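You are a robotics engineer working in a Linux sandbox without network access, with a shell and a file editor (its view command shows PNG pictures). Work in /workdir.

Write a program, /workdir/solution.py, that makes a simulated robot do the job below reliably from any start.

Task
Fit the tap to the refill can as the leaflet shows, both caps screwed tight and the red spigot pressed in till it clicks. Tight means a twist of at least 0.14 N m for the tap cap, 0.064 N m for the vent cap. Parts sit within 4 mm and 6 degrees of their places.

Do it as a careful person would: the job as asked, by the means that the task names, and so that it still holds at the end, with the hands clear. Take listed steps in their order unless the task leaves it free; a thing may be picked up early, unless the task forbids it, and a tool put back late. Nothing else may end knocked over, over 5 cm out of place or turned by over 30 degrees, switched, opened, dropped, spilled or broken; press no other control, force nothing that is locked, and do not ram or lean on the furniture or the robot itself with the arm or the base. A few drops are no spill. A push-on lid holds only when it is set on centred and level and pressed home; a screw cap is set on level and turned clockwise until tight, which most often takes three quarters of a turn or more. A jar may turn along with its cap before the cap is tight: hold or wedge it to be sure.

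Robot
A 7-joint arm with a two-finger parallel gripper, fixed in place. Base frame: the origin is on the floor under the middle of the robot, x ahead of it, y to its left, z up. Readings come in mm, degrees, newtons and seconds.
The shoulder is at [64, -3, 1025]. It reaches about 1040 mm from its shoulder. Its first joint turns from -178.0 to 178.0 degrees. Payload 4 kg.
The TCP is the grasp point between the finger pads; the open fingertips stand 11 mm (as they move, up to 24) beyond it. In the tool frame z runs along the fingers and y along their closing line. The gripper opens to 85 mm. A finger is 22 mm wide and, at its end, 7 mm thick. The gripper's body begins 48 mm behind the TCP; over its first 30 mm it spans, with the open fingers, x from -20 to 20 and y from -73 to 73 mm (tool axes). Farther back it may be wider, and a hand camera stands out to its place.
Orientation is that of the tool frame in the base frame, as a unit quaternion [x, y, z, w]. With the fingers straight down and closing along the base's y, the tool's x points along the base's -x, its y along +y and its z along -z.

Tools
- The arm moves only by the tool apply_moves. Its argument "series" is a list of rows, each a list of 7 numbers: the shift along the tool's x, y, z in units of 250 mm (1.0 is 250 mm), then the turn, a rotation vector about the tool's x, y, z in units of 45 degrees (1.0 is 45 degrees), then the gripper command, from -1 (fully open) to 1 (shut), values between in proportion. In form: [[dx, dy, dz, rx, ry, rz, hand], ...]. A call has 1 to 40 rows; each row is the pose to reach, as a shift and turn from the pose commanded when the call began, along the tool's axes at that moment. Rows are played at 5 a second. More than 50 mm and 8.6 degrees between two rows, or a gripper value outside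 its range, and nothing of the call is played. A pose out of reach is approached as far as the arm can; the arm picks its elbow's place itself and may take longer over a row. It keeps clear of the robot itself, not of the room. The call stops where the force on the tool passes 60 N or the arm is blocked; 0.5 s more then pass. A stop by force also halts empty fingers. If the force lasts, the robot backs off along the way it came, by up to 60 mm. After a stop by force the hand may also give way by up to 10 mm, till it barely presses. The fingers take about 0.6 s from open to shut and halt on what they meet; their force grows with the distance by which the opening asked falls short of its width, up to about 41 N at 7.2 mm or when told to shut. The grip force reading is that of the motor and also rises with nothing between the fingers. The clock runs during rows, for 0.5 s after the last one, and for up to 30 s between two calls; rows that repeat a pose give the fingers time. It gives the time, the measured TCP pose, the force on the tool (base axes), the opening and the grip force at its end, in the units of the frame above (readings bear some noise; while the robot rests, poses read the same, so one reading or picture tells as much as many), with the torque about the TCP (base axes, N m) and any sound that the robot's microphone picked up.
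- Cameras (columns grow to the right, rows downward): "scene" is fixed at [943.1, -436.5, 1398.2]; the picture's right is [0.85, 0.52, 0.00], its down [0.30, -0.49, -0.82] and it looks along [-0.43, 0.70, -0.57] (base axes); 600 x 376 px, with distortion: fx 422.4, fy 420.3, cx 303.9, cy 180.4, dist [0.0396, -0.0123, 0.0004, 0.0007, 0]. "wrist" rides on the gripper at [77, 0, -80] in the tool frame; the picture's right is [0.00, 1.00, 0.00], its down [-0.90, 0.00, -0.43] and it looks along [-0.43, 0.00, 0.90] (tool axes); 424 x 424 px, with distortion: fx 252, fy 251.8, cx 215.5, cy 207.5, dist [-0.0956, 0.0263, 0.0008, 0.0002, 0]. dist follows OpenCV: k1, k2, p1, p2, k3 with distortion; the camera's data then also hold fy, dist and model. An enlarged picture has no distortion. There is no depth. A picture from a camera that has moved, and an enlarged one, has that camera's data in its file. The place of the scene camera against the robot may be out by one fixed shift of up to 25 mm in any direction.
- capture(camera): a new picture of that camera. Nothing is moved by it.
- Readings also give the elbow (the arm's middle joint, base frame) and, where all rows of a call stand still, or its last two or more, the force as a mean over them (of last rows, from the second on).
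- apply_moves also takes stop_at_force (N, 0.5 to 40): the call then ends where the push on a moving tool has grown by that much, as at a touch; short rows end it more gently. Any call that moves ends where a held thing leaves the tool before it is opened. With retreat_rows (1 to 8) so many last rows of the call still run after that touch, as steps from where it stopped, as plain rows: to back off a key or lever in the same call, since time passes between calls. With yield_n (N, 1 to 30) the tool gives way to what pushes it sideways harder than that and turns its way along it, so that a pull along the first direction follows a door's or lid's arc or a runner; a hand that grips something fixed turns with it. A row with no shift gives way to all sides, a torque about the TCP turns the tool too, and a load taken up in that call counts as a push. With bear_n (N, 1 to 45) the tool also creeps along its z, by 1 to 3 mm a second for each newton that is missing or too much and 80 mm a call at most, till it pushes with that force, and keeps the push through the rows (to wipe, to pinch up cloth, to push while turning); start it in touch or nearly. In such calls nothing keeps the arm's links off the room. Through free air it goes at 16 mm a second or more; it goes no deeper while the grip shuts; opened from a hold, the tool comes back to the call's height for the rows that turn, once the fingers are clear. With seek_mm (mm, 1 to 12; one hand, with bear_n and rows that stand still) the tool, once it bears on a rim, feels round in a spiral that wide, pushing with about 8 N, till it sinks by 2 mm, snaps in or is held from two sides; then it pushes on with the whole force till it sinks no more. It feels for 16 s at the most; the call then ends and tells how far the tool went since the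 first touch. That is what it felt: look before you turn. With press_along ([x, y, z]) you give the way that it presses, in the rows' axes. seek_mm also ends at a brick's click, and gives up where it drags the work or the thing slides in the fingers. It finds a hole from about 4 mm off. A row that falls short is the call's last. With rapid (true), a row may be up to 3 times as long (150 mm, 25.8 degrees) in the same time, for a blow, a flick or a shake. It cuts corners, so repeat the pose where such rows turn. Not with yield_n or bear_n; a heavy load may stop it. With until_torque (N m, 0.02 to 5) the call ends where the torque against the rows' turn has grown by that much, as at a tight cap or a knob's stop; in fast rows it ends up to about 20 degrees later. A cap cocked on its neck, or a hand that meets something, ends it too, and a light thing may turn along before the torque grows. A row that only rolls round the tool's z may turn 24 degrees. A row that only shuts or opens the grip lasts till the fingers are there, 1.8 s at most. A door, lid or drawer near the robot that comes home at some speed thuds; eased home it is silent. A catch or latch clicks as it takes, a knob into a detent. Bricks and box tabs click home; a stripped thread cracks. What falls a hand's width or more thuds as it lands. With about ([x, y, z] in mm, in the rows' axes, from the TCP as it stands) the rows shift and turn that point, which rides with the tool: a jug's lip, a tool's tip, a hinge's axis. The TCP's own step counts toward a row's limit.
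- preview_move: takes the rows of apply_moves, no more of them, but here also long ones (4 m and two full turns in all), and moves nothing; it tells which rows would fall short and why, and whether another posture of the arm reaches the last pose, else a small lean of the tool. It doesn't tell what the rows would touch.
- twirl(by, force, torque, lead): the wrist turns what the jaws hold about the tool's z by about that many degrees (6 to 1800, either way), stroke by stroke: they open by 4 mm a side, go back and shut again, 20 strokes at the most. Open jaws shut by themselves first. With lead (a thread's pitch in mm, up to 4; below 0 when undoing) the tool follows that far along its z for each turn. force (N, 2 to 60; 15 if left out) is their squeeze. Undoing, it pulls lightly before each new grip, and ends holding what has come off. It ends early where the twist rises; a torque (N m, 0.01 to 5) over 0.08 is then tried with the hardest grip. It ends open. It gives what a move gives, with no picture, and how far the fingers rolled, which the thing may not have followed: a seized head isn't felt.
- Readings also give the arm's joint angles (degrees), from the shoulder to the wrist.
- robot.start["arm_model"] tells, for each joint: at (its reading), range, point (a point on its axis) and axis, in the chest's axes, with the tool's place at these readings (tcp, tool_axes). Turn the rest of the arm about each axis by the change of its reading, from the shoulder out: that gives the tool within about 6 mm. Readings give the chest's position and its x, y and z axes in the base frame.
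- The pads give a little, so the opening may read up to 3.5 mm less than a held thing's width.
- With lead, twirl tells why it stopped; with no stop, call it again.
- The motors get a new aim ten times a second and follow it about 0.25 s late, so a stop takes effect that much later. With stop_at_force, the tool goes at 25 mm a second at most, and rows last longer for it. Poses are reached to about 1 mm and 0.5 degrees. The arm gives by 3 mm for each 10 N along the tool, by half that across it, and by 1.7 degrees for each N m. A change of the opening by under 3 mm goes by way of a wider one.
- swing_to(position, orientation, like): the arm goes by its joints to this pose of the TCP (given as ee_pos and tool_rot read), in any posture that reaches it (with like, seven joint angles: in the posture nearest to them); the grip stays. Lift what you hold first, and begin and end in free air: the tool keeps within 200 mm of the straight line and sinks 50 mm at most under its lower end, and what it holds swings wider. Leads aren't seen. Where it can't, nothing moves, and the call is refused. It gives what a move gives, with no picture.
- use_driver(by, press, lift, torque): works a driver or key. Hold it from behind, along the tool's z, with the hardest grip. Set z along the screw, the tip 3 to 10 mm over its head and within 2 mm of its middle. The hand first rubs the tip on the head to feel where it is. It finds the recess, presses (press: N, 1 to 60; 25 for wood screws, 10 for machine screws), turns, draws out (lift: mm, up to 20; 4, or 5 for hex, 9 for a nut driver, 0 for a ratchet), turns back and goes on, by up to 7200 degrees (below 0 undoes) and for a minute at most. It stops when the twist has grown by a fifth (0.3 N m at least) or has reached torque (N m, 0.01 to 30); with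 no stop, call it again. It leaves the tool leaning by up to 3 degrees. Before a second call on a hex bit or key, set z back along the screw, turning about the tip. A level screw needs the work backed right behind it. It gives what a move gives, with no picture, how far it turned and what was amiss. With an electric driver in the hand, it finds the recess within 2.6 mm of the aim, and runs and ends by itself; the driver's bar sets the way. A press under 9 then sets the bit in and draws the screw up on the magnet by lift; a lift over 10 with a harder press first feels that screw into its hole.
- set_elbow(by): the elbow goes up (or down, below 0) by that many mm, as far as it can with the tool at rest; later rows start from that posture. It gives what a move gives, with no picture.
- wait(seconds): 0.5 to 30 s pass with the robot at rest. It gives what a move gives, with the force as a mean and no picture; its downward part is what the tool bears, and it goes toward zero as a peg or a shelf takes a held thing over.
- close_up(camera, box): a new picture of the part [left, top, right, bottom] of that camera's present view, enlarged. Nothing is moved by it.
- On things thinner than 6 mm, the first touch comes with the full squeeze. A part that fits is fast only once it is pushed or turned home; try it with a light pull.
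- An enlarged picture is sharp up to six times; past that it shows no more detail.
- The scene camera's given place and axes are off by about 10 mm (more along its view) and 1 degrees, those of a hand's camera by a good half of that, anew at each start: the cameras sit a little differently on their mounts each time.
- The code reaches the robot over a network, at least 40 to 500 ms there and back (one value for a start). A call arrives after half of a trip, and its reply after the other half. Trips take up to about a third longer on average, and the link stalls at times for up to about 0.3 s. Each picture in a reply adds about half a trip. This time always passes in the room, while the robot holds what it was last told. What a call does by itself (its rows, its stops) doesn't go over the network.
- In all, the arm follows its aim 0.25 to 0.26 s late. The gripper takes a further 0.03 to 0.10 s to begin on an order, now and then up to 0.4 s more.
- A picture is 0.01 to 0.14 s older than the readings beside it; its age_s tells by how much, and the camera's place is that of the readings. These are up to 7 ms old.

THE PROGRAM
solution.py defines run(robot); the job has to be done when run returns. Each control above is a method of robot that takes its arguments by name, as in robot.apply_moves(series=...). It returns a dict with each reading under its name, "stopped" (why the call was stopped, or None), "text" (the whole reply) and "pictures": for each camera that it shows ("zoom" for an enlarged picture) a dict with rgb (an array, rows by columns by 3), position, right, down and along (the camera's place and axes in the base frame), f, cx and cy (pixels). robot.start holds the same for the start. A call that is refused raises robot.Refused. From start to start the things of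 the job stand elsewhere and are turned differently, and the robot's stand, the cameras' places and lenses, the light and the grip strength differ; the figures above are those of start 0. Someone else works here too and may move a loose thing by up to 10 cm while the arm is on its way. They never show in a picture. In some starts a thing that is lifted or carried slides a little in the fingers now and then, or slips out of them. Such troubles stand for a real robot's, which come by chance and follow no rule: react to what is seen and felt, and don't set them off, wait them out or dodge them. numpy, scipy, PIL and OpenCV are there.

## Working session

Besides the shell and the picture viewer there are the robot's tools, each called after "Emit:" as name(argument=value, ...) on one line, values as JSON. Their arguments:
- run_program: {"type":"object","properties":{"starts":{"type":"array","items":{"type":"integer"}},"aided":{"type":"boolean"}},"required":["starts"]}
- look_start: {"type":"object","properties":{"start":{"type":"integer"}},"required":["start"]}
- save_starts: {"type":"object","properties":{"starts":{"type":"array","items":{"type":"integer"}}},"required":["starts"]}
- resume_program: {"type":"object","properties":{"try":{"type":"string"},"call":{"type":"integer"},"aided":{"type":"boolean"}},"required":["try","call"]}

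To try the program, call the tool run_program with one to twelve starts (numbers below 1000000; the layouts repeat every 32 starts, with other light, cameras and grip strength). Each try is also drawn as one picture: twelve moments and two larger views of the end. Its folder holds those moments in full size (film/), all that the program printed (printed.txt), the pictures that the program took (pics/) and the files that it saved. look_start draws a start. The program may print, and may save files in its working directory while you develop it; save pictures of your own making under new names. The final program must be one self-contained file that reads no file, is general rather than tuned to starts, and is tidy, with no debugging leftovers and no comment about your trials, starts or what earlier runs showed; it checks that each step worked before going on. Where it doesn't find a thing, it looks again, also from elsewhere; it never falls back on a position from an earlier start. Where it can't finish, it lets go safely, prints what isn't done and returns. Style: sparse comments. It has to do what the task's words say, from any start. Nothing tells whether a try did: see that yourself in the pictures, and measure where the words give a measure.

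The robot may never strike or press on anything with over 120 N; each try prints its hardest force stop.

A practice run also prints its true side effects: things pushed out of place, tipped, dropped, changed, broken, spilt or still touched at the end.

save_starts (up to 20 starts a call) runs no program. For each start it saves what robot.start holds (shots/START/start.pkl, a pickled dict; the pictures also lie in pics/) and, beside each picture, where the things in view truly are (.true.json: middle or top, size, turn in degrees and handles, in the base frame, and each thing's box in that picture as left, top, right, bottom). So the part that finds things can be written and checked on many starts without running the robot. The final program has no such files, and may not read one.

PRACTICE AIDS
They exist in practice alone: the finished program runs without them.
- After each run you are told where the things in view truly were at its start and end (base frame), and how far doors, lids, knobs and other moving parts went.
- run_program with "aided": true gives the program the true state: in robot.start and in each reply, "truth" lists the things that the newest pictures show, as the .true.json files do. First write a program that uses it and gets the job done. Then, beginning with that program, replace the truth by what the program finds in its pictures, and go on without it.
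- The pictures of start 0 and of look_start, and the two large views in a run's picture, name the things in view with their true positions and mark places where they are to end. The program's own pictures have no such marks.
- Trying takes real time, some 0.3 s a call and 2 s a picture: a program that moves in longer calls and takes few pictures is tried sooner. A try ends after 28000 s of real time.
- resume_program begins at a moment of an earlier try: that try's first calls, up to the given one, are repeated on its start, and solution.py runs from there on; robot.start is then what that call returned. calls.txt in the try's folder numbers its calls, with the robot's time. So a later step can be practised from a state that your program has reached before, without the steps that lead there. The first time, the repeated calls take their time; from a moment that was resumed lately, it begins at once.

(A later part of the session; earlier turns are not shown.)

```bash
cd /workdir && wc -l src/*.py && python3 sm.py 28 | cut -c1-2300
```

```text
   43 src/05_dev.py
  373 src/10_vision.py
   75 src/15_hand.py
  111 src/20_models.py
  228 src/30_arm.py
  102 src/40_eyes.py
  277 src/50_find.py
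  455 src/60_job.py
  301 src/70_fit.py
   22 src/90_run.py
 1987 total
028_start32 [152] ed: the strainer lies where the hand cannot take it. Not done: the strainer in the neck; the sealing ring on the strainer; the tap cap screwed tight; the spigot pressed in; the vent cap screwed tight. 
   [90] INJECTED DROP strainer [622.12 369.1 939.68] 45 | [92] [grip, follow] {heard: thud} | [128]rec strainer tilt 80.9 sup 0.87 ov 0.88 | [152]rec strainer tilt 80.7 sup 0.81 ov 0.88 
028_start34 [1455] The tap is fitted. 
   [80]hover [-0.01 0.05 0. ] 0.0 0.0 | [96]rec strainer tilt 85.5 sup 0.03 ov 0.0 | [134]rec strainer tilt 2.6 sup 0.68 ov 0.77 | [134]pick strainer 14/12 | [162] INJECTED DROP strainer [575.03 369.79 918.33] 45 | [164] [grip, follow] {heard: thud} | [197]rec strainer tilt 179.8 sup 0.77 ov 0.94 | [197]pick strainer 135/45 | [214]in hand [-1.61 0.56 5.81] [-0.31 0.72 0.56] 0.89 0.88 0.75 34.5 | [214]put down [54 | [260]rec strainer tilt 80.8 sup 0.81 ov 0.78 | [260]pick strainer 63/18 | [300]lowered [-0.34 0. 9.67] 0.3 [-0.5 0.7 1.2] False | [314]ex stra -0.3,0.7,132.0 t1 | [327]centred 47.6 | [342]ex stra -0.9,-0.1,131.5 t0 | [378]in hand [ 0.12 -0.08 0.1 ] [ 7.09 -1.6 2.11] 0.81 0.81 0.93 46.0 | [387] INJECTED DROP sealing ring [627.16 400.55 876.46] 0 | [388] [grip, follow] {heard: thud} | [416]pick sealing 18/18 | [426]hover [ 0.07 -2.04 0. ] 0.65 0.95 | [442]in hand [-0.06 -0.07 0.31] [-3. -1.32 -9.41] 0.7 0.74 0.94 45.8 | [448]lowered [-0.46 0.46 -1. ] 0.9 [-0.9 0.6 2.5] True | [464]ex seal -1.9,-1.5,168.9 t1 | [476]centred 47.0 | [490]ex seal -0.7,0.5,168.8 t1 | [534] INJECTED DROP tap cap [479.27 325.61 778.6 ] 35 | [608]in hand [-0.38 -0.07 -0.16] [0.09 0.49 7.25] 0.89 0.8 0.74 55.4 | TURNED 746 T[0.34, 0.5, 0.85] regrips 3 | [760]ex tap -0.0,-0.3,153.4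 t0 y-3 | [760] INJECTED ACROSS | [774]pick spigot 7/7 | [807]lowered [ 0.08 -0. -4.39] 1.0 [0.8 0. 0. ] True | [821]ex spig -0.3,0.0,181.1 t0 y-64 | [821]pick spigot 14/14 | [843]lowered [ 0.54 0.46 -5.76] 1.9 [ 0. 0.8 -0.8] True | [846] [line, lower] row 4: {heard: snap} | [861]ex spig -0.4,-0.0,180.1 t0 y-4 | [886]pick vent 21/21 | [908] [follow, follow] row 9: the held thing left the tool | [931]rec vent tilt 179.9 sup 0.98 ov 0.89 | [931]pick vent 144/36 | [947]put down [53 | [965] [follow, follow] row 14: the held thing left the tool | [996]rec vent tilt 179.6 sup 0.97 ov 0.89 | [996]pick vent 144/36 | [1007]put down [57 | [1012] [follow, follow] row 10: the held thing left the tool | [1040]rec vent tilt 179.3 sup 0.95 ov 0.82 | [1040]pick vent 144/37 | [1052]put down [61 | [1090]rec vent tilt 90.6 sup 0.84 ov 0.86 | [1090]pick vent 45/46 | [1106]in hand [0.37 2.56 0.39] [0.51 9.49 0.67] 0.88 0.88 0.96 24.4 | [1106]NOWAY | [1127]in hand [ -4. -0.91 -18.72] [-5.33 3.23 -7.45] 1.0 1.0 0.99 23.4 | [
028_start43 [1072] The tap is fitted. 
   [79] [line, pick] row 5: the held thing left the tool | [104]rec strainer tilt 80.8 sup 0.91 ov 0.95 | [104]pick strainer 72/17 | [145]lowered [-0.6 -0.88 32.38] 0.6 [-0.3 -0.1 0.5] False | [157] [press, deliver] row 6: it sank and bears again, or is held from two sides{the tool went since the first to | [157]seek [ -2.51 2.48 142.75] [ | [171]ex stra -0.7,-0.8,131.6 t0 | [182]centred 47.5 | [196]ex stra 0.4,0.9,131.5 t0 | [229] [follow, follow] row 12: the held thing left the tool | [282]lowered [-0.46 0.01 -1.08] 0.1 [ 0.7 -0.3 3.5] True | [295]ex seal 0.4,1.2,169.5 t1 | [312]pick tap 21/21 | [349]lowered [-1.12 0.58 8.84] 0.3 [0.7 0.5 0.2] False | [354] [press, deliver] row 6: it sank and bears again, or is held from two sides{the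 tool went since the first to | [354]seek [ -1.15 -0.31 163.13]  | TURNED 729 T[0.52, 0.92] regrips 3 | [490]ex tap -0.3,-0.1,152.8 t0 y25 | [528] [follow, carry] row 15: the held thing left the tool | [531] INJECTED DROP spigot [629.94 303.15 802.49] 45 | [594]lowered [ 1.49 -0.5 -4.38] 0.1 [-0.1 0.4 -1.3] True | [596] [line, lower] row 4: {heard: snap} | [610]ex spig -0.2,-0.4,180.0 t0 y26 | [632]rec vent tilt 91.6 sup 0.98 ov 0.9 | [632]pick vent 72/20 | [654] INJECTED DROP vent cap [709.6 370.67 812. ] 114 | [685]rec vent tilt 139.9 sup 0.95 ov 0.93 | [685]pick vent 108/32 | [698]put down [53 | [730]rec vent tilt 87.1 sup 0.76 ov 0.87 | [730]pick vent 54/33 | [764] [follow, follow] row 14: the held thing left the tool | [792]rec vent tilt 89.1 sup 1.0 ov 0.95 | [792]pick vent 90/1 | [811]put down [46 | [842]rec vent tilt 89.6 sup 0.91 ov 0.94 | [842]pick vent 54/36 | [880]lowered [-0.95 -0.19 -2.11] 0.4 [-1.1 0.6 3.4] True | TURNED 453 T[0.01, -0.0, 0.0, -0.0, 0.02, -0.01, 0.49, 0.46, 0.47, 0.42, 0.23, 0.16, 0.22, 0.3, 0.44] regrips 8 | [1072]ex vent 94.5,-0.1,148.2 t0 
028_start45 [958] The tap is fitted. 
   [118]ex stra 1.4,0.4,131.7 t0 | [128]centred 47.3 | [142]ex stra -1.0,0.4,131.2 t0 | [176] INJECTED DROP sealing ring [430.56 196.43 805.11] 1 | [246]ex seal -2.3,1.1,171.0 t4 | [256]centred 47.1 | [277]ex seal -1.2,-1.2,169.0 t1 | [321] INJECTED DROP tap cap [576.59 273.38 779.27] 35 | [357]rec tap tilt 10.8 sup 0.92 ov 0.92 | [357]pick tap 7/7 | [419] INJECTED MISS tap cap | [423]lowered [ 0.25 -0.73 8.97] 0.8 [-0.5 0.4 1.4] False | [430] [press, deliver] row 6: it sank and bears again, or is held from two sides{the tool went since the first to | [430]seek [ 1.22 -0.61 162.57] [ | TURNED 749 T[0.54, 0.64] regrips 3 | [582]ex tap -0.3,0.7,152.5 t0 y0 | [616] [line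, pick] row 5: the held thing left the tool | [658]hover [-0.57 0.53 0. ] 0.24 0.0 | [671]rec spigot tilt 152.7 sup 0.27 ov 0.0 | [748]lowered [ 0.52 -0.29 -5.92] 0.4 [0.5 0.7 0.1] True | [751] [line, lower] row 4: {heard: snap} | [767]ex spig -0.3,0.7,179.7 t0 y0 | TURNED 456 T[0.45, 0.32, 0.29, 0.24, 0.11, 0.14, 0.32, 0.33, 0.31] regrips 4 | [946]can [299.74 324.79 739.67] 16.89 sup [0.96, 0.57, 0.9] | [958]ex vent 94.3,0.1,147.7 t1 
028_start46 [847] The tap is fitted. 
   [87]hover [ 0.12 -1.67 0. ] 0.88 0.89 | [130]ex stra 0.3,0.1,130.7 t0 | [170] INJECTED DROP sealing ring [530.54 320.59 788.03] 1 | [206]pick sealing 10/9 | [235]lowered [ 0.18 0.32 -2.01] 0.5 [-0.7 -0.7 0.9] True | [250]ex seal 0.4,0.5,168.6 t0 | [266]pick tap 7/7 | [304] INJECTED MISS tap cap | [309]lowered [-0.11 -0.06 8.74] 0.7 [-0.6 0.6 -0.3] False | [319] [press, deliver] row 6: it sank and bears again, or is held from two sides{the tool went since the first to | [319]seek [ 0.73 0.64 162.14] [  | TURNED 745 T[0.45, 0.65] regrips 2 | [454]ex tap 0.3,0.4,152.2 t0 y12 | [496] INJECTED DROP spigot [578.54 415.5 791.6 ] 56 | [532]rec spigot tilt 69.6 sup 0.83 ov 0.94 | [532]pick spigot 28/42 | [595] INJECTED MISS spigot | [599]lowered [ 0.04 -0.25 11.2 ] 2.4 [0.1 0.7 0.4] False | [606] [press, deliver] row 6: it sank and bears again, or is held from two sides{the tool went since the first to | [606]seek [ -1.75 -0.53 181.01]  | [627]ex spig 0.0,0.4,179.8 t0 y-169 | TURNED 469 T[0.3, 0.17, 0.23, 0.16, 0.1, 0.16, 0.29, 0.3, 0.2] regrips 4 | [847]ex vent 95.6,1.0,147.9 t3 
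```

```bash
cd /workdir && cat src/05_dev.py src/10_vision.py src/15_hand.py src/20_models.py
```

```text
import pickle as _pickle, sys as _sys, time as _time, numpy as _np
_np.set_printoptions(precision=2,suppress=True,linewidth=220)
_LOG=[]; _OUT=open('notes.txt','w'); _T=[0.0]; _TR=open('trace.txt','w')
def note(*a):
    print(f'[{_T[0]:.0f}]',*a,file=_OUT,flush=True)
def trace(arm):
    r=arm.reply; _T[0]=r['time']
    extra={k:v for k,v in r.items() if not k.startswith('stopped') and k not in('time','ee_pos','tool_rot','ft_force','ft_torque','gripper_width','gripper_force','joint angles','stopped','text','pictures','elbow','chest position','chest axes','truth','arm_model',"joints allow a turn about the tool's z of",'mean force','stops so far')}
    who=[];f=_sys._getframe(2)
    while f and len(who)<3: who.append(f.f_code.co_name);f=f.f_back
    print(r['time'],'<'.join(who),'p',r['ee_pos'],'yaw %.1f lean %.1f'%(heading(-arm.pose.R[:,0]),180-arm.pose.tilt),'F',r.get('mean force',r['ft_force']),'T',r['ft_torque'],'w',r['gripper_width'],r['gripper_force'],'q',[round(q) for q in r['joint angles']],(r['stopped'] or '')[:70],extra or '',file=_TR,flush=True)
    if who[0]=='travel': extra=''
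    if r['stopped'] and 'as much as was asked' not in r['stopped'] or extra: note('!!',who[1:],(r['stopped'] or '')[:90],str(extra or '')[:200])
def keep(name,view):
    _LOG.append([name,view,[],_T[0]])
def mark(views,model,pose):
    for l in _LOG[-12:]:
        if any(l[1] is v for v in views): l[2].append((model,pose))
def dump():
    out=[]
    for name,v,marks,t in _LOG:
        dots=[v.project(p(m.edges(p,v,5,True)[0])) for m,p in marks]
        out.append(dict(name=name,t=t,rgb=v.rgb,f=v.f,centre=v.centre,pose=(v.pose.p,v.pose.R),given=(v.given.p,v.given.R),blind=_np.packbits(v.blind),dots=dots,marks=[(getattr(m,'name','can' if m is CAN else 'flange'),p.p,p.R) for m,p in marks]))
    _pickle.dump(out,open('views.pkl','wb'))
class Counted:
    def __init__(s,robot): s._r=robot; s.n=0; s.start=robot.start; s.Refused=robot.Refused
    def __getattr__(s,k):
        def f(**a):
            s.n+=1; return getattr(s._r,k)(**a)
        return f
def save(job,name):
    class P(_pickle.Pickler):
        def persistent_id(s,o):
            if o is job.robot: return 'robot'
            for k in ('CAN','STRAINER','RING','CAP','SPIGOT','VENT','BOARD','LEAFLET','FLANGE','HEAD'):
                if o is globals()[k]: return k
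            if isinstance(o,type) and o.__name__ in ('Job','Bench','Arm','Eyes','Room','Pose','Model','Solid','View','Plan','Part','Hold','Cap'): return o.__name__
    with open(name+'.pkl','wb') as f: P(f).dump(job)
    note('SAVED',name,'call',job.robot.n)
def load(robot,path):
    class U(_pickle.Unpickler):
        def persistent_load(s,k): return robot if k=='robot' else globals()[k]
    return U(open(path,'rb')).load()
"""Fits the tap to the refill can: strainer, sealing ring, tap cap, spigot, vent cap."""
import collections
import functools
import itertools

import cv2
import numpy as np
from scipy.ndimage import maximum_filter1d
from scipy.optimize import least_squares
from scipy.spatial import ConvexHull, cKDTree
from scipy.spatial.transform import Rotation as Rot

X, Y, Z = np.eye(3)


class Trouble(Exception):
    """A step that cannot be finished."""


# ---------------------------------------------------------------- geometry

def unit(v):
    return v / np.linalg.norm(v)


def turn(axis, degrees):
    return Rot.from_rotvec(unit(axis) * degrees, degrees=True).as_matrix()


def angle(a, b):
    return np.degrees(np.arctan2(np.linalg.norm(np.cross(a, b)), a @ b))


def heading(v):
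    return np.degrees(np.arctan2(v[1], v[0]))


def wrap(degrees, period=360):
    return (degrees + period / 2) % period - period / 2


def shortest_turn(a, b):
    axis = np.cross(a, b)
    if np.linalg.norm(axis) < 1e-8:
        axis = np.cross(a, X if abs(a[0]) < 0.9 else Y)
    return turn(axis, angle(a, b))


class Pose:
    def __init__(self, p=(0, 0, 0), R=np.eye(3)):
        self.p, self.R = np.array(p, float), np.array(R, float)

    def __call__(self, points):
        return np.asarray(points, float) @ self.R.T + self.p

    def __matmul__(self, other):
        return Pose(self(other.p), self.R @ other.R)

    def local(self, points):
        return (np.asarray(points, float) - self.p) @ self.R

    def inv(self):
        return Pose(-self.p @ self.R, self.R.T)

    def shifted(self, by):
        return Pose(self.p + by, self.R)

    def turned(self, R, about=None):
        about = self.p if about is None else about
        return Pose(about + R @ (self.p - about), R @ self.R)

    @property
    def axis(self):
        return self.R[:, 2]

    @property
    def tilt(self):
        return angle(self.axis, Z)

    @property
    def yaw(self):
        return heading(shortest_turn(self.axis, Z) @ self.R[:, 0])


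def turn_between(a, b):
    return np.degrees(np.arccos(np.clip((np.trace(a.R @ b.R.T) - 1) / 2, -1, 1)))


def between(a, b, step, swing=7.0):
    """Poses from a to b, at most that many mm and degrees apart."""
    shift, twist = b.p - a.p, Rot.from_matrix(b.R @ a.R.T).as_rotvec(degrees=True)
    n = int(max(1, np.ceil(np.linalg.norm(shift) / step), np.ceil(np.linalg.norm(twist) / swing)))
    return [Pose(a.p + shift * t, Rot.from_rotvec(twist * t, degrees=True).as_matrix() @ a.R)
            for t in np.arange(1, n + 1) / n]


def spun(pose, yaws=range(0, 360, 15)):
    return [pose @ Pose(R=turn(Z, yaw)) for yaw in yaws]


def circle(r, z, x=0.0, n=48):
    a = np.arange(n) * 2 * np.pi / n
    return np.c_[x + r * np.cos(a), r * np.sin(a), np.full(n, float(z))]


def lathe(*profile, x=0.0):
    return np.vstack([circle(r, z, x) for r, z in profile])


def rounded(corners, r):
    ball = np.vstack([circle(np.cos(e), np.sin(e), n=16) for e in np.radians(np.arange(-90, 91, 22.5))])
    return (np.array(corners, float)[:, None] + r * ball).reshape(-1, 3)


def box(xs, ys, zs):
    return np.array(list(itertools.product(xs, ys, zs)), float)


class Solid:
    """A convex body."""
    SIDES = np.vstack([circle(1, 0, n=16), circle(0.5 ** 0.5, 0.5 ** 0.5, n=8), circle(0.5 ** 0.5, -0.5 ** 0.5, n=8), Z, -Z])

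    def __init__(self, points):
        hull = ConvexHull(points)
        self.points = points[hull.vertices]
        self.planes = np.unique(hull.equations.round(5), axis=0)
        self.extent = (self.points @ self.SIDES.T).max(0)

    def gap(self, points):
        return (points @ self.SIDES.T - self.extent).max(-1)

    def entry(self, eye, points):
        """How far before each point the ray from the eye enters the body; nan where it misses."""
        rays = points - eye
        length = np.linalg.norm(rays, axis=1)
        slope = (rays / length[:, None]) @ self.planes[:, :3].T
        slope[np.abs(slope) < 1e-9] = 1e-9
        t = -(self.planes[:, :3] @ eye + self.planes[:, 3]) / slope
        enter = np.where(slope < 0, t, -np.inf).max(1)
        leave = np.where(slope > 0, t, np.inf).min(1)
        return np.where((enter < leave - 0.3) & (leave > 0), length - enter, np.nan)


class Model:
    """A thing made of convex bodies, with the rims that show as edges on it."""

    def __init__(self, colour, bodies, rims=(), hole=None):
        self.colour, self.hole = colour, hole
        self.solids = [Solid(np.array(b, float)) for b in bodies]
        self.rims = list(rims)
        self.points = np.vstack([s.points for s in self.solids])
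        self.radius = np.ptp(self.points, axis=0).max() / 2
        self.span = np.linalg.norm(self.points, axis=1).max()
        self.middle = Z * (self.points[:, 2].min() + self.points[:, 2].max()) / 2

    def outlines(self, pose, view):
        for solid in self.solids:
            uv = view.project(pose(solid.points))
            order = cv2.convexHull(uv.astype(np.float32), returnPoints=False)[:, 0]
            yield solid.points[order], uv[order]

    def mask(self, pose, view):
        mask = np.zeros(view.rgb.shape[:2], np.uint8)
        patches = [(uv, 1) for _, uv in self.outlines(pose, view)]
        if self.hole is not None:
            patches.append((view.project(pose(self.hole)), 0))
        for uv, value in patches:
            cv2.fillConvexPoly(mask, np.round(np.clip(uv, -9000, 9000) * 8).astype(np.int32), value, shift=3)
        return mask > 0

    def edges(self, pose, view, spacing, rims):
        """Visible edge samples: model points, outward picture normals, and whether on the silhouette."""
        loops = list(self.outlines(pose, view))
        if rims:
            loops += [(rim, view.project(pose(rim))) for rim in self.rims]
        points, normals, owner = [], [], []
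        for k, (loop, uv) in enumerate(loops):
            step = np.roll(uv, -1, 0) - uv
            length = np.linalg.norm(step, axis=1) + 1e-9
            run = np.r_[0, np.cumsum(length)]
            at = np.arange(0, run[-1], max(spacing, run[-1] / 150))
            i = np.searchsorted(run, at, "right") - 1
            t = ((at - run[i]) / length[i])[:, None]
            points.append(loop[i] * (1 - t) + loop[(i + 1) % len(loop)] * t)
            normals.append(step[i] @ [[0, -1], [1, 0]] / length[i, None])
            owner.append(np.full(len(i), k))
        points, normals, owner = np.vstack(points), np.vstack(normals), np.concatenate(owner)
        eye = pose.local(view.pose.p)
        hidden, outer = np.zeros(len(points), bool), owner < len(self.solids)
        for k, solid in enumerate(self.solids):
            depth = np.where(owner == k, np.nan, solid.entry(eye, points))
            hidden |= depth > 0.6
            outer &= np.isnan(depth)
        keep = ~hidden if rims else outer
        return points[keep], normals[keep], outer[keep]


# ---------------------------------------------------------------- pictures

def ramp(value, low, high):
    return np.clip((value - low) / (high - low), 0, 1)


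class View:
    """A pinhole picture with its camera's pose; blind marks pixels that tell nothing."""

    def __init__(self, picture):
        self.rgb, self.f = picture["rgb"], picture["f"]
        self.centre = np.array([picture["cx"], picture["cy"]]) - 0.5
        axes = np.array([picture["right"], picture["down"], picture["along"]]).T
        self.pose = self.given = Pose(picture["position"], Rot.from_matrix(axes).as_matrix())
        self.smooth = cv2.GaussianBlur(self.rgb.astype(np.float32), (0, 0), 0.9)
        self.blind = np.zeros(self.rgb.shape[:2], bool)
        self.shades = {}

    def project(self, points):
        v = self.pose.local(points)
        return self.f * v[..., :2] / np.maximum(v[..., 2:], 1.0) + self.centre

    def rays(self, uv):
        uv = np.asarray(uv, float)
        return np.concatenate([(uv - self.centre) / self.f, np.ones_like(uv[..., :1])], -1)

    def scale(self, point):
        """Pixels for each mm at that point."""
        return self.f / max(self.pose.local(point)[2], 20.0)

    def sample(self, image, uv, outside=0.0):
        uv = np.asarray(uv, np.float32)
        return cv2.remap(image, uv[..., 0], uv[..., 1], cv2.INTER_LINEAR,
                         borderMode=cv2.BORDER_CONSTANT, borderValue=(outside,) * 3)

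    def sees(self, uv):
        return self.sample(self.blind.astype(np.float32), uv, 1.0) < 0.01

    def shade(self, colour):
        """How much each pixel looks like that colour, 0 to 1."""
        if colour not in self.shades:
            r, g, b = np.moveaxis(self.smooth + 4, 2, 0)
            grey = ramp(b / r, 0.66, 0.80) * ramp(r / b, 0.66, 0.8) * ramp(r / g, 0.75, 0.88)
            self.shades[colour] = {
                "blue": lambda: ramp(b / r, 1.2, 1.7) * ramp(b / g, 1.15, 1.4),
                "red": lambda: ramp(r / np.maximum(g, b), 1.8, 2.5),
                "yellow": lambda: ramp(b / g, 0.52, 0.40) * ramp(g / r, 0.55, 0.66) * ramp(g / r, 1.1, 0.98),
                "green": lambda: ramp(g / r, 1.3, 1.7) * ramp(g / b, 1.1, 1.3),
                "wood": lambda: ramp(b / r, 0.76, 0.68) * ramp(g / r, 0.92, 0.86) * ramp(g / r, 0.5, 0.58),
                "mat": lambda: ramp(g / r, 1.1, 1.25) * ramp(g / b, 1.05, 1.15),
                "white": lambda: grey * ramp(g, 25, 50),
                "black": lambda: (ramp(b / r, 0.45, 0.65) * (1 - self.shade("blue"))
                                  * ramp(np.maximum(r, b) / np.median(r[~self.blind]), 0.85, 0.6)),
            }[colour]().astype(np.float32)
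        return self.shades[colour]


def match(model, pose, view, reach, by_colour):
    """Finds, for each edge sample, how far along its normal the picture shows that edge."""
    scale = view.scale(pose(model.middle))
    points, normals, outer = model.edges(pose, view, 14 if by_colour else 7, not by_colour)
    if not len(points):
        return None
    uv = view.project(pose(points))
    half = max(reach * scale, 2.5)
    n = int(min(np.ceil(half), 14))
    offsets = np.arange(-n - 1, n + 2) * half / n
    lines = uv[:, None] + normals[:, None] * offsets[:, None]
    seen = view.sees(lines).all(1)
    if by_colour:
        odds = view.sample(view.shade(model.colour), lines) - 0.5
        gain = np.cumsum(odds, 1) - odds / 2
        value = gain[:, 1:-1] - 0.08 * np.abs(np.arange(-n, n + 1))
        best = value.argmax(1)
        strength = np.where(best == 2 * n, 0.15, np.where(best == 0, 0.4, 1.0))
        shift = offsets[1:-1][best]
    else:
        along = normals[:, None] @ [[0, 1], [-1, 0]]
        colours = sum(view.sample(view.smooth, lines + along * k) for k in (-2, 0, 2)) / 3
        slope = np.linalg.norm(np.gradient(np.sqrt(colours + 8), axis=1), axis=2) * n / half
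        inner = slope[:, 1:-1]
        peak = (inner >= slope[:, :-2]) & (inner >= slope[:, 2:])
        best = (np.sqrt(inner) * peak * np.exp(-(offsets[1:-1] / half) ** 2)).argmax(1)
        rows = np.arange(len(best))
        a, b, c = (slope[rows, best + k] for k in range(3))
        shift = offsets[1:-1][best] + np.clip((a - c) / (2 * np.minimum(a - 2 * b + c, -1e-6)), -1, 1) * half / n
        strength = ramp(b, 0.04, 0.25) * peak[rows, best]
    return dict(view=view, points=points[seen], normals=normals[seen], outer=outer[seen], scale=scale,
                target=(uv + normals * shift[:, None])[seen], miss=shift[seen] / scale, strength=strength[seen])


ANY, UPRIGHT, SLIDE = np.eye(6), np.eye(6)[[0, 1, 2, 5]], np.eye(6)[:3]
COARSE = [(r, True) for r in (12, 12, 12, 8, 8, 6, 6, 4, 4, 3)]
FINE = [(r, False) for r in (2.5, 2, 1.5, 1, 1, 0.7, 0.7)]


def fit(model, pose, views, stages, free=ANY):
    """Moves the pose, along the free rows of shift and turn, till its edges lie on the pictures' edges."""
    for reach, by_colour in stages:
        found = [m for m in (match(model, pose, v, reach, by_colour) for v in views) if m and len(m["miss"])]
        if not found:
            break
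        middle, slopes = pose(model.middle), []
        for m in found:
            view, world = m["view"], pose(m["points"])
            v = view.pose.local(world)
            pull = np.c_[m["normals"], -(m["normals"] * v[:, :2]).sum(1) / v[:, 2]] * view.f / v[:, 2:]
            pull = pull @ view.pose.R.T / m["scale"]
            slopes.append(np.c_[pull, np.cross(world - middle, pull) / model.radius] @ free.T)
        J = np.vstack(slopes)
        miss, strength = (np.concatenate([m[k] for m in found]) for k in ("miss", "strength"))
        step = np.zeros(len(free))
        for width in (1.0, 0.5, 0.25):
            weight = strength / (1 + ((miss - J @ step) / (width * reach)) ** 2)
            step = np.linalg.solve(J.T @ (J * weight[:, None]) + 0.15 * np.eye(len(free)), J.T @ (weight * miss))
        step = step @ free
        pose = pose.turned(Rot.from_rotvec(step[3:] / model.radius).as_matrix(), middle).shifted(step[:3])
    return pose


def support(model, pose, views, inner=False):
    """The share of the model's silhouette, or of all its edges, that the pictures bear out, 0 to 1."""
    hits = []
    for view in views:
        m = match(model, pose, view, 1.2, False)
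        if m:
            near = np.abs(m["miss"]) < max(0.45, 1.0 / m["scale"])
            hits.append((near * ramp(m["strength"], 0, 0.4))[m["outer"] | inner])
    hits = np.concatenate(hits) if hits else []
    return float(np.mean(hits)) if len(hits) >= 10 else 0.0


def calibrate(views):
    """From features seen in several pictures: the hand camera's place against its given one, and their points."""
    sift = cv2.SIFT_create(contrastThreshold=0.02, enable_precise_upscale=True)
    features = [sift.detectAndCompute(cv2.cvtColor(v.rgb, cv2.COLOR_RGB2GRAY), (~v.blind).astype(np.uint8))
                for v in views]
    pairs = []
    for i, j in itertools.combinations(range(len(views)), 2):
        (ka, da), (kb, db) = features[i], features[j]
        if len(ka) > 1 and len(kb) > 1:
            pairs += [(i, j, *views[i].rays(ka[m.queryIdx].pt), *views[j].rays(kb[m.trainIdx].pt))
                      for m, second in cv2.BFMatcher().knnMatch(da, db, k=2) if m.distance < 0.7 * second.distance]
    if len(pairs) < 200:
        return None, None
    pairs = np.array(pairs)
    i, j, a, b = pairs[:, 0].astype(int), pairs[:, 1].astype(int), pairs[:, 2:5], pairs[:, 5:]
    axes, eyes = np.array([v.given.R for v in views]), np.array([v.given.p for v in views])
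    f = np.array([v.f for v in views])

    def mount(x):
        return Pose(x[:3], Rot.from_rotvec(x[3:] / 1000).as_matrix())

    def sights(x):
        R, eye = axes @ mount(x).R, eyes + axes @ x[:3]
        return R, eye[i], eye[j] - eye[i], np.einsum("nij,nj->ni", R[i], a), np.einsum("nij,nj->ni", R[j], b)

    def misfit(x):
        R, _, base, ra, rb = sights(x)
        la = np.einsum("nji,nj->ni", R[i], np.cross(base, rb))[:, :2] / f[i, None]
        lb = np.einsum("nji,nj->ni", R[j], np.cross(base, ra))[:, :2] / f[j, None]
        return (ra * np.cross(base, rb)).sum(1) / np.sqrt((la ** 2 + lb ** 2).sum(1) + 1e-9)

    x = np.zeros(6)
    for width in (3, 1, 0.3):
        result = least_squares(misfit, x, loss="cauchy", f_scale=width)
        x = result.x
    good = np.abs(misfit(x)) < 1
    note("CAL", len(good), good.sum(), x.round(2), (np.sqrt(np.diag(np.linalg.inv(result.jac.T @ result.jac))) * misfit(x)[good].std()).round(2))  # DEV
    if good.sum() < 150:
        return None, None
    _, eye, base, ra, rb = sights(x)
    across = np.cross(ra, rb)
    depth = (np.cross(base, rb) * across).sum(1) / ((across ** 2).sum(1) + 1e-9)
    good &= (depth > 0) & (np.linalg.norm(across, axis=1) > 0.15)
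    return mount(x), (eye + ra * depth[:, None])[good]


# ---------------------------------------------------------------- the hand, in the tool frame

SPARE = 14  # the fingers open by this much more than a part is wide


def tip(width):
    """How far the fingertips stand beyond the TCP at that opening."""
    return np.sqrt(57.15 ** 2 - (width / 2 - 5.85) ** 2) - 32.85


def finger_bodies(width):
    """Each finger's pad and the links behind it."""
    end, half, out = tip(width), width / 2, 62 + width / 8
    for side in ([1, 1, 1], [1, -1, 1]):
        yield np.vstack([box((-11, 11), (half, half + 7.5), [end]), box((-11, 11), (half, half + 14), [end - 38])]) * side
        yield np.vstack([box((-19, 19), (half, half + 22), [end - 38]), box((-20, 20), (0, out), (-48, -80))]) * side


@functools.cache
def hand_points(width):
    """Points over the surface of the fingers, the camera and the wrist."""
    def grid(xs, ys, zs, step):
        return box(*(np.linspace(a, b, int(np.ceil((b - a) / step)) + 1) for a, b in (xs, ys, zs)))

    end, half, out = tip(width), width / 2, 62 + width / 8
    finger = np.vstack([box((-11, 0, 11), (half, half + 7.5), [end]),
                        box((-11, 11), (half + 1, half + 10), [end - 12]),
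                        box((-11, 11), (half + 1, half + 14), [end - 25]),
                        box((-19, 0, 19), (half + 2, half + 22), [end - 40]),
                        box((-16, 0, 16), [(half + 22 + out) / 2], [(end - 40 - 48) / 2]),
                        box((-20, 0, 20), (12, 30, 48, out), [-48]), box((-20, 0, 20), [out], (-64, -80))])
    return np.vstack([finger, finger * [1, -1, 1],
                      grid((60, 98), (-16, 16), (-98, -62), 19), grid((-58, -38), (-16, 16), (-115, -75), 21),
                      grid((50, 78), (-52, 52), (-160, -128), 35), circle(38, -80, n=10),
                      *(circle(47, z, n=10) for z in (-120, -170, -220, -270)), circle(60, -320, n=10)])


@functools.cache
def margins(width):
    """The room that each of the hand's points wants: none at the fingertips, more farther back."""
    return np.clip((tip(width) - hand_points(width)[:, 2] - 5) / 5, 0, 12)


class Hold(Pose):
    """The tool's pose in a part's frame, with the width between the pads."""

    def __init__(self, p, R, width):
        super().__init__(p, R)
        self.width = round(width)

    @property
    def lean(self):
        return 180 - self.tilt


def grasp(pinch, lowest, width, spin, lean):
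    """Pads on the z axis at height `pinch`, reaching down to `lowest`; they close along `spin` and lean about it."""
    y = turn(Z, spin) @ X
    z = turn(y, lean) @ -Z
    room = (pinch - lowest - 11 * abs(np.sin(np.radians(lean)))) / np.cos(np.radians(min(abs(lean), 60)))
    bite = np.clip(room, min(pinch - lowest, 6 if 60 < abs(lean) < 120 else 4), 12)
    return Hold(pinch * Z - (tip(width) - bite) * z, np.array([np.cross(y, z), y, z]).T, width)


def nip(lowest, width, spin, lean):
    """A leaning hold of a flat thing by the pads' lower corners, which reach down to `lowest`."""
    R = grasp(0, 0, width, spin, lean).R
    return Hold((lowest + 1.5 * abs(R[2, 0])) * Z - R @ [-9.5 * np.sign(R[2, 0]), 0, tip(width)], R, width)


def flipped(hold):
    """The same hold with the camera on the other side."""
    return Hold(hold.p, hold.R @ turn(Z, 180), hold.width)


# ---------------------------------------------------------------- the things, in mm, each standing on its origin

def both_ways(leans):
    return [side * lean for lean in leans for side in ((1, -1) if lean % 180 else (1,))]


SLIGHT, STEEP, UPTURNED = (0, 7, 14, 21, 28, 36), (45, 54, 63, 72, 81, 90), (99, 108, 117, 126, 135, 144, 162, 180)
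Grip = collections.namedtuple("Grip", "body pinch lowest leans spins cost", defaults=(range(0, 360, 15), 0))


class Part(Model):
    """A part to be fitted, with its place on the can and the ways to grip it.

    It is lined up `lift` over where it is set, and counts as set within `slack` of that. `period` is the
    turn after which it looks the same (0: any), `crown` what shows of it once fitted, `leeway` how far
    the pads keep from the bodies that they don't grip, and `ends` whether it can be pinched end to end.
    """

    def __init__(self, name, colour, bodies, rims, seat, lift, slack, grips, squeeze=8, period=0, leeway=1,
                 ends=True, hole=None, crown=None):
        super().__init__(colour, bodies, rims, hole)
        self.name, self.seat, self.grips, self.crown = name, Pose(seat), grips, crown or self
        self.squeeze, self.period, self.leeway, self.ends = squeeze, period, leeway, ends
        self.lift, self.slack, self.height = lift, slack, self.points[:, 2].max()

    def hold(self, grip, spin, lean):
        """That grip's hold, or None where a finger would meet another body of the part."""
        body = self.solids[grip.body]
        width = np.ptp(body.points @ turn(Z, spin) @ X)
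        hold = grasp(grip.pinch, grip.lowest, width, spin, lean) if grip.pinch else nip(grip.lowest, width, spin, lean)
        pads = hold(box(np.linspace(-11, 11, 5), (-width / 2, width / 2), tip(width) - np.arange(0, 45, 5)))
        return hold if all(s is body or s.gap(pads).min() > self.leeway for s in self.solids) else None

    def holds(self):
        every = [(self.hold(grip, spin, lean), grip.cost)
                 for grip in self.grips for lean in both_ways(grip.leans) for spin in grip.spins]
        for z, y in itertools.product(circle(1, 0, n=24), (Z, -Z) if self.ends else ()):
            every.append((Hold(self.middle - (tip(self.height) - 4) * z, np.array([np.cross(y, z), y, z]).T, self.height), 6))
        return {hold: cost for hold, cost in every if hold}

    def resting(self, R, point):
        """The pose, so turned, in which it lies on a level surface with its middle over the point."""
        pose = Pose(point - R @ self.middle, R)
        return pose.shifted(Z * (point[2] - pose(self.points)[:, 2].min()))

    def lying_tilt(self):
        return min(range(76, 91), key=lambda tilt: self.resting(turn(Y, tilt), 0 * Z)(self.middle)[2])

    def ways_to_lay(self, hold):
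        """The turns, upright or lying, in which a table under the part leaves room for the hand."""
        across = np.cross(Z, hold.axis) if 20 < hold.lean < 160 else hold.R[:, 1] * [1, 1, 0]
        return [R for R in (turn(across, tilt) for tilt in both_ways((0, self.lying_tilt)))
                if ((self.resting(R, 0 * Z) @ hold)(hand_points(hold.width))[:, 2] - margins(hold.width)).min() > -0.5]


class Cap(Part):
    """A screw cap: set on, it stands `thread` over its seat; it is tight from a twist of `tight`."""
    PITCH = 5.0

    def __init__(self, *arguments, thread, tight, **options):
        super().__init__(*arguments, **options)
        self.thread, self.tight = thread, tight


VENT_X, CAN_TOP, NECK_TOP, VENT_TOP = 95.0, 145.0, 167.0, 161.0

# The can's origin is under its big neck, x runs to its handle, and the label faces -y.
CAN = Model("yellow",
            [rounded(box((-29.8, 109.6), (-42.6, 42.6), (16, CAN_TOP - 15)), 15.1),
             lathe((23.6, CAN_TOP), (23.6, NECK_TOP)),
             lathe((8.4, CAN_TOP), (8.4, VENT_TOP), x=VENT_X),
             rounded([(125, 0, 41.5), (151, 0, 41.5), (160.4, 0, 51), (160.4, 0, 116), (151, 0, 125.7), (125, 0, 125.7)], 8.7)],
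            [circle(23.6, NECK_TOP), circle(19.4, NECK_TOP), circle(8.4, VENT_TOP, VENT_X), circle(4.7, VENT_TOP, VENT_X)])
NECKS = CAN.solids[1:3]

FLANGE = Model("white", [lathe((23.4, 36.2), (23.4, 37.7)), lathe((16.6, 37.7), (16.6, 41))],
               [circle(23.4, 37.7), circle(16.6, 41), circle(13.7, 41)], hole=circle(13.7, 41))
STRAINER = Part("strainer", "white", [lathe((13.5, 0), (17.5, 4), (18, 36.2)), *(s.points for s in FLANGE.solids)],
                FLANGE.rims, (0, 0, 131.5), 46, 15, [Grip(1, 37, 33, SLIGHT + STEEP), Grip(0, 12, 6, UPTURNED)],
                squeeze=5, crown=FLANGE)
RING = Part("sealing ring", "black", [lathe((23.2, 0), (23.2, 4))], [circle(17.4, 4)],
            (0, 0, 169.3), 12, 16,
            [Grip(0, 3.5, -1.5, SLIGHT), Grip(0, 3.5, 0.7, (0, 4), cost=2), Grip(0, None, 0.6, (10, 18, 26, 36, 45, 54), cost=4)],
            squeeze=5, ends=False, hole=circle(17.4, 4))
CAP = Cap("tap cap", "blue",
          [lathe((27.9, 0), (28.6, 1.3), (28.6, 22.2), (28.3, 24.3)), lathe((13.4, 24), (13.4, 50)),
           lathe((6.3, 12.5), (5.4, 34.3)) @ turn(X, 90).T + 37.4 * Z],
          [circle(8.8, 50), circle(13.4, 50)], (0, 0, 152.8), 20, 2.5, [Grip(0, 15, 5, SLIGHT + STEEP + UPTURNED)],
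          period=360, leeway=3, ends=False, thread=10.5, tight=0.14)
HEAD = Model("red", [lathe((12.4, 23.3), (12.4, 26)), rounded(box((-15.3, 15.3), (-1.4, 1.4), (28.6, 39.8)), 2.2)])
SPIGOT = Part("spigot", "red", [lathe((6.7, 0), (8.3, 2.8), (8.3, 23.3)), *(s.points for s in HEAD.solids)], [],
              (0, 0, CAP.seat.p[2] + 26.5), 18, 5,
              [Grip(2, 36, 27.5, SLIGHT, (90, 270)), Grip(0, 11, 9, (90, 103, 116, 129), cost=3),
               *(Grip(2, 35, 26, SLIGHT + STEEP, (off, 180 + off), 3 + abs(off) / 8) for off in both_ways((0, 10, 20, 30)))],
              squeeze=45, period=180, crown=HEAD)
VENT = Cap("vent cap", "white", [lathe((12.5, 0), (12.5, 15.4), (11, 17))], [], (VENT_X, 0, 147.3), 16, 2.5,
           [Grip(0, 11, 3, SLIGHT + STEEP), Grip(0, 4.5, 0, UPTURNED)], thread=6, tight=0.064)
PARTS = (STRAINER, RING, CAP, SPIGOT, VENT)

BOARD_TOP, HOLDER = 10.0, np.array([45.0, 6.0, 0])
BOARD = Model("wood", [box((-85, 85), (-100, 100), (0, BOARD_TOP)), lathe((21, 10), (21, 24)) + [-42, -60, 0],
                       lathe((14, 10), (14, 36)) + HOLDER])

# The leaflet's x runs along its foot and y up its slope; the wedge takes in its stand.
LEAFLET_WIDTH = 420
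LEAFLET = Model("white", [[(side * (LEAFLET_WIDTH / 2 + 3), y, z) for side in (1, -1)
                           for y, z in ((-2, 2), (312, 2), (312, -25), (98, -172))]])
```

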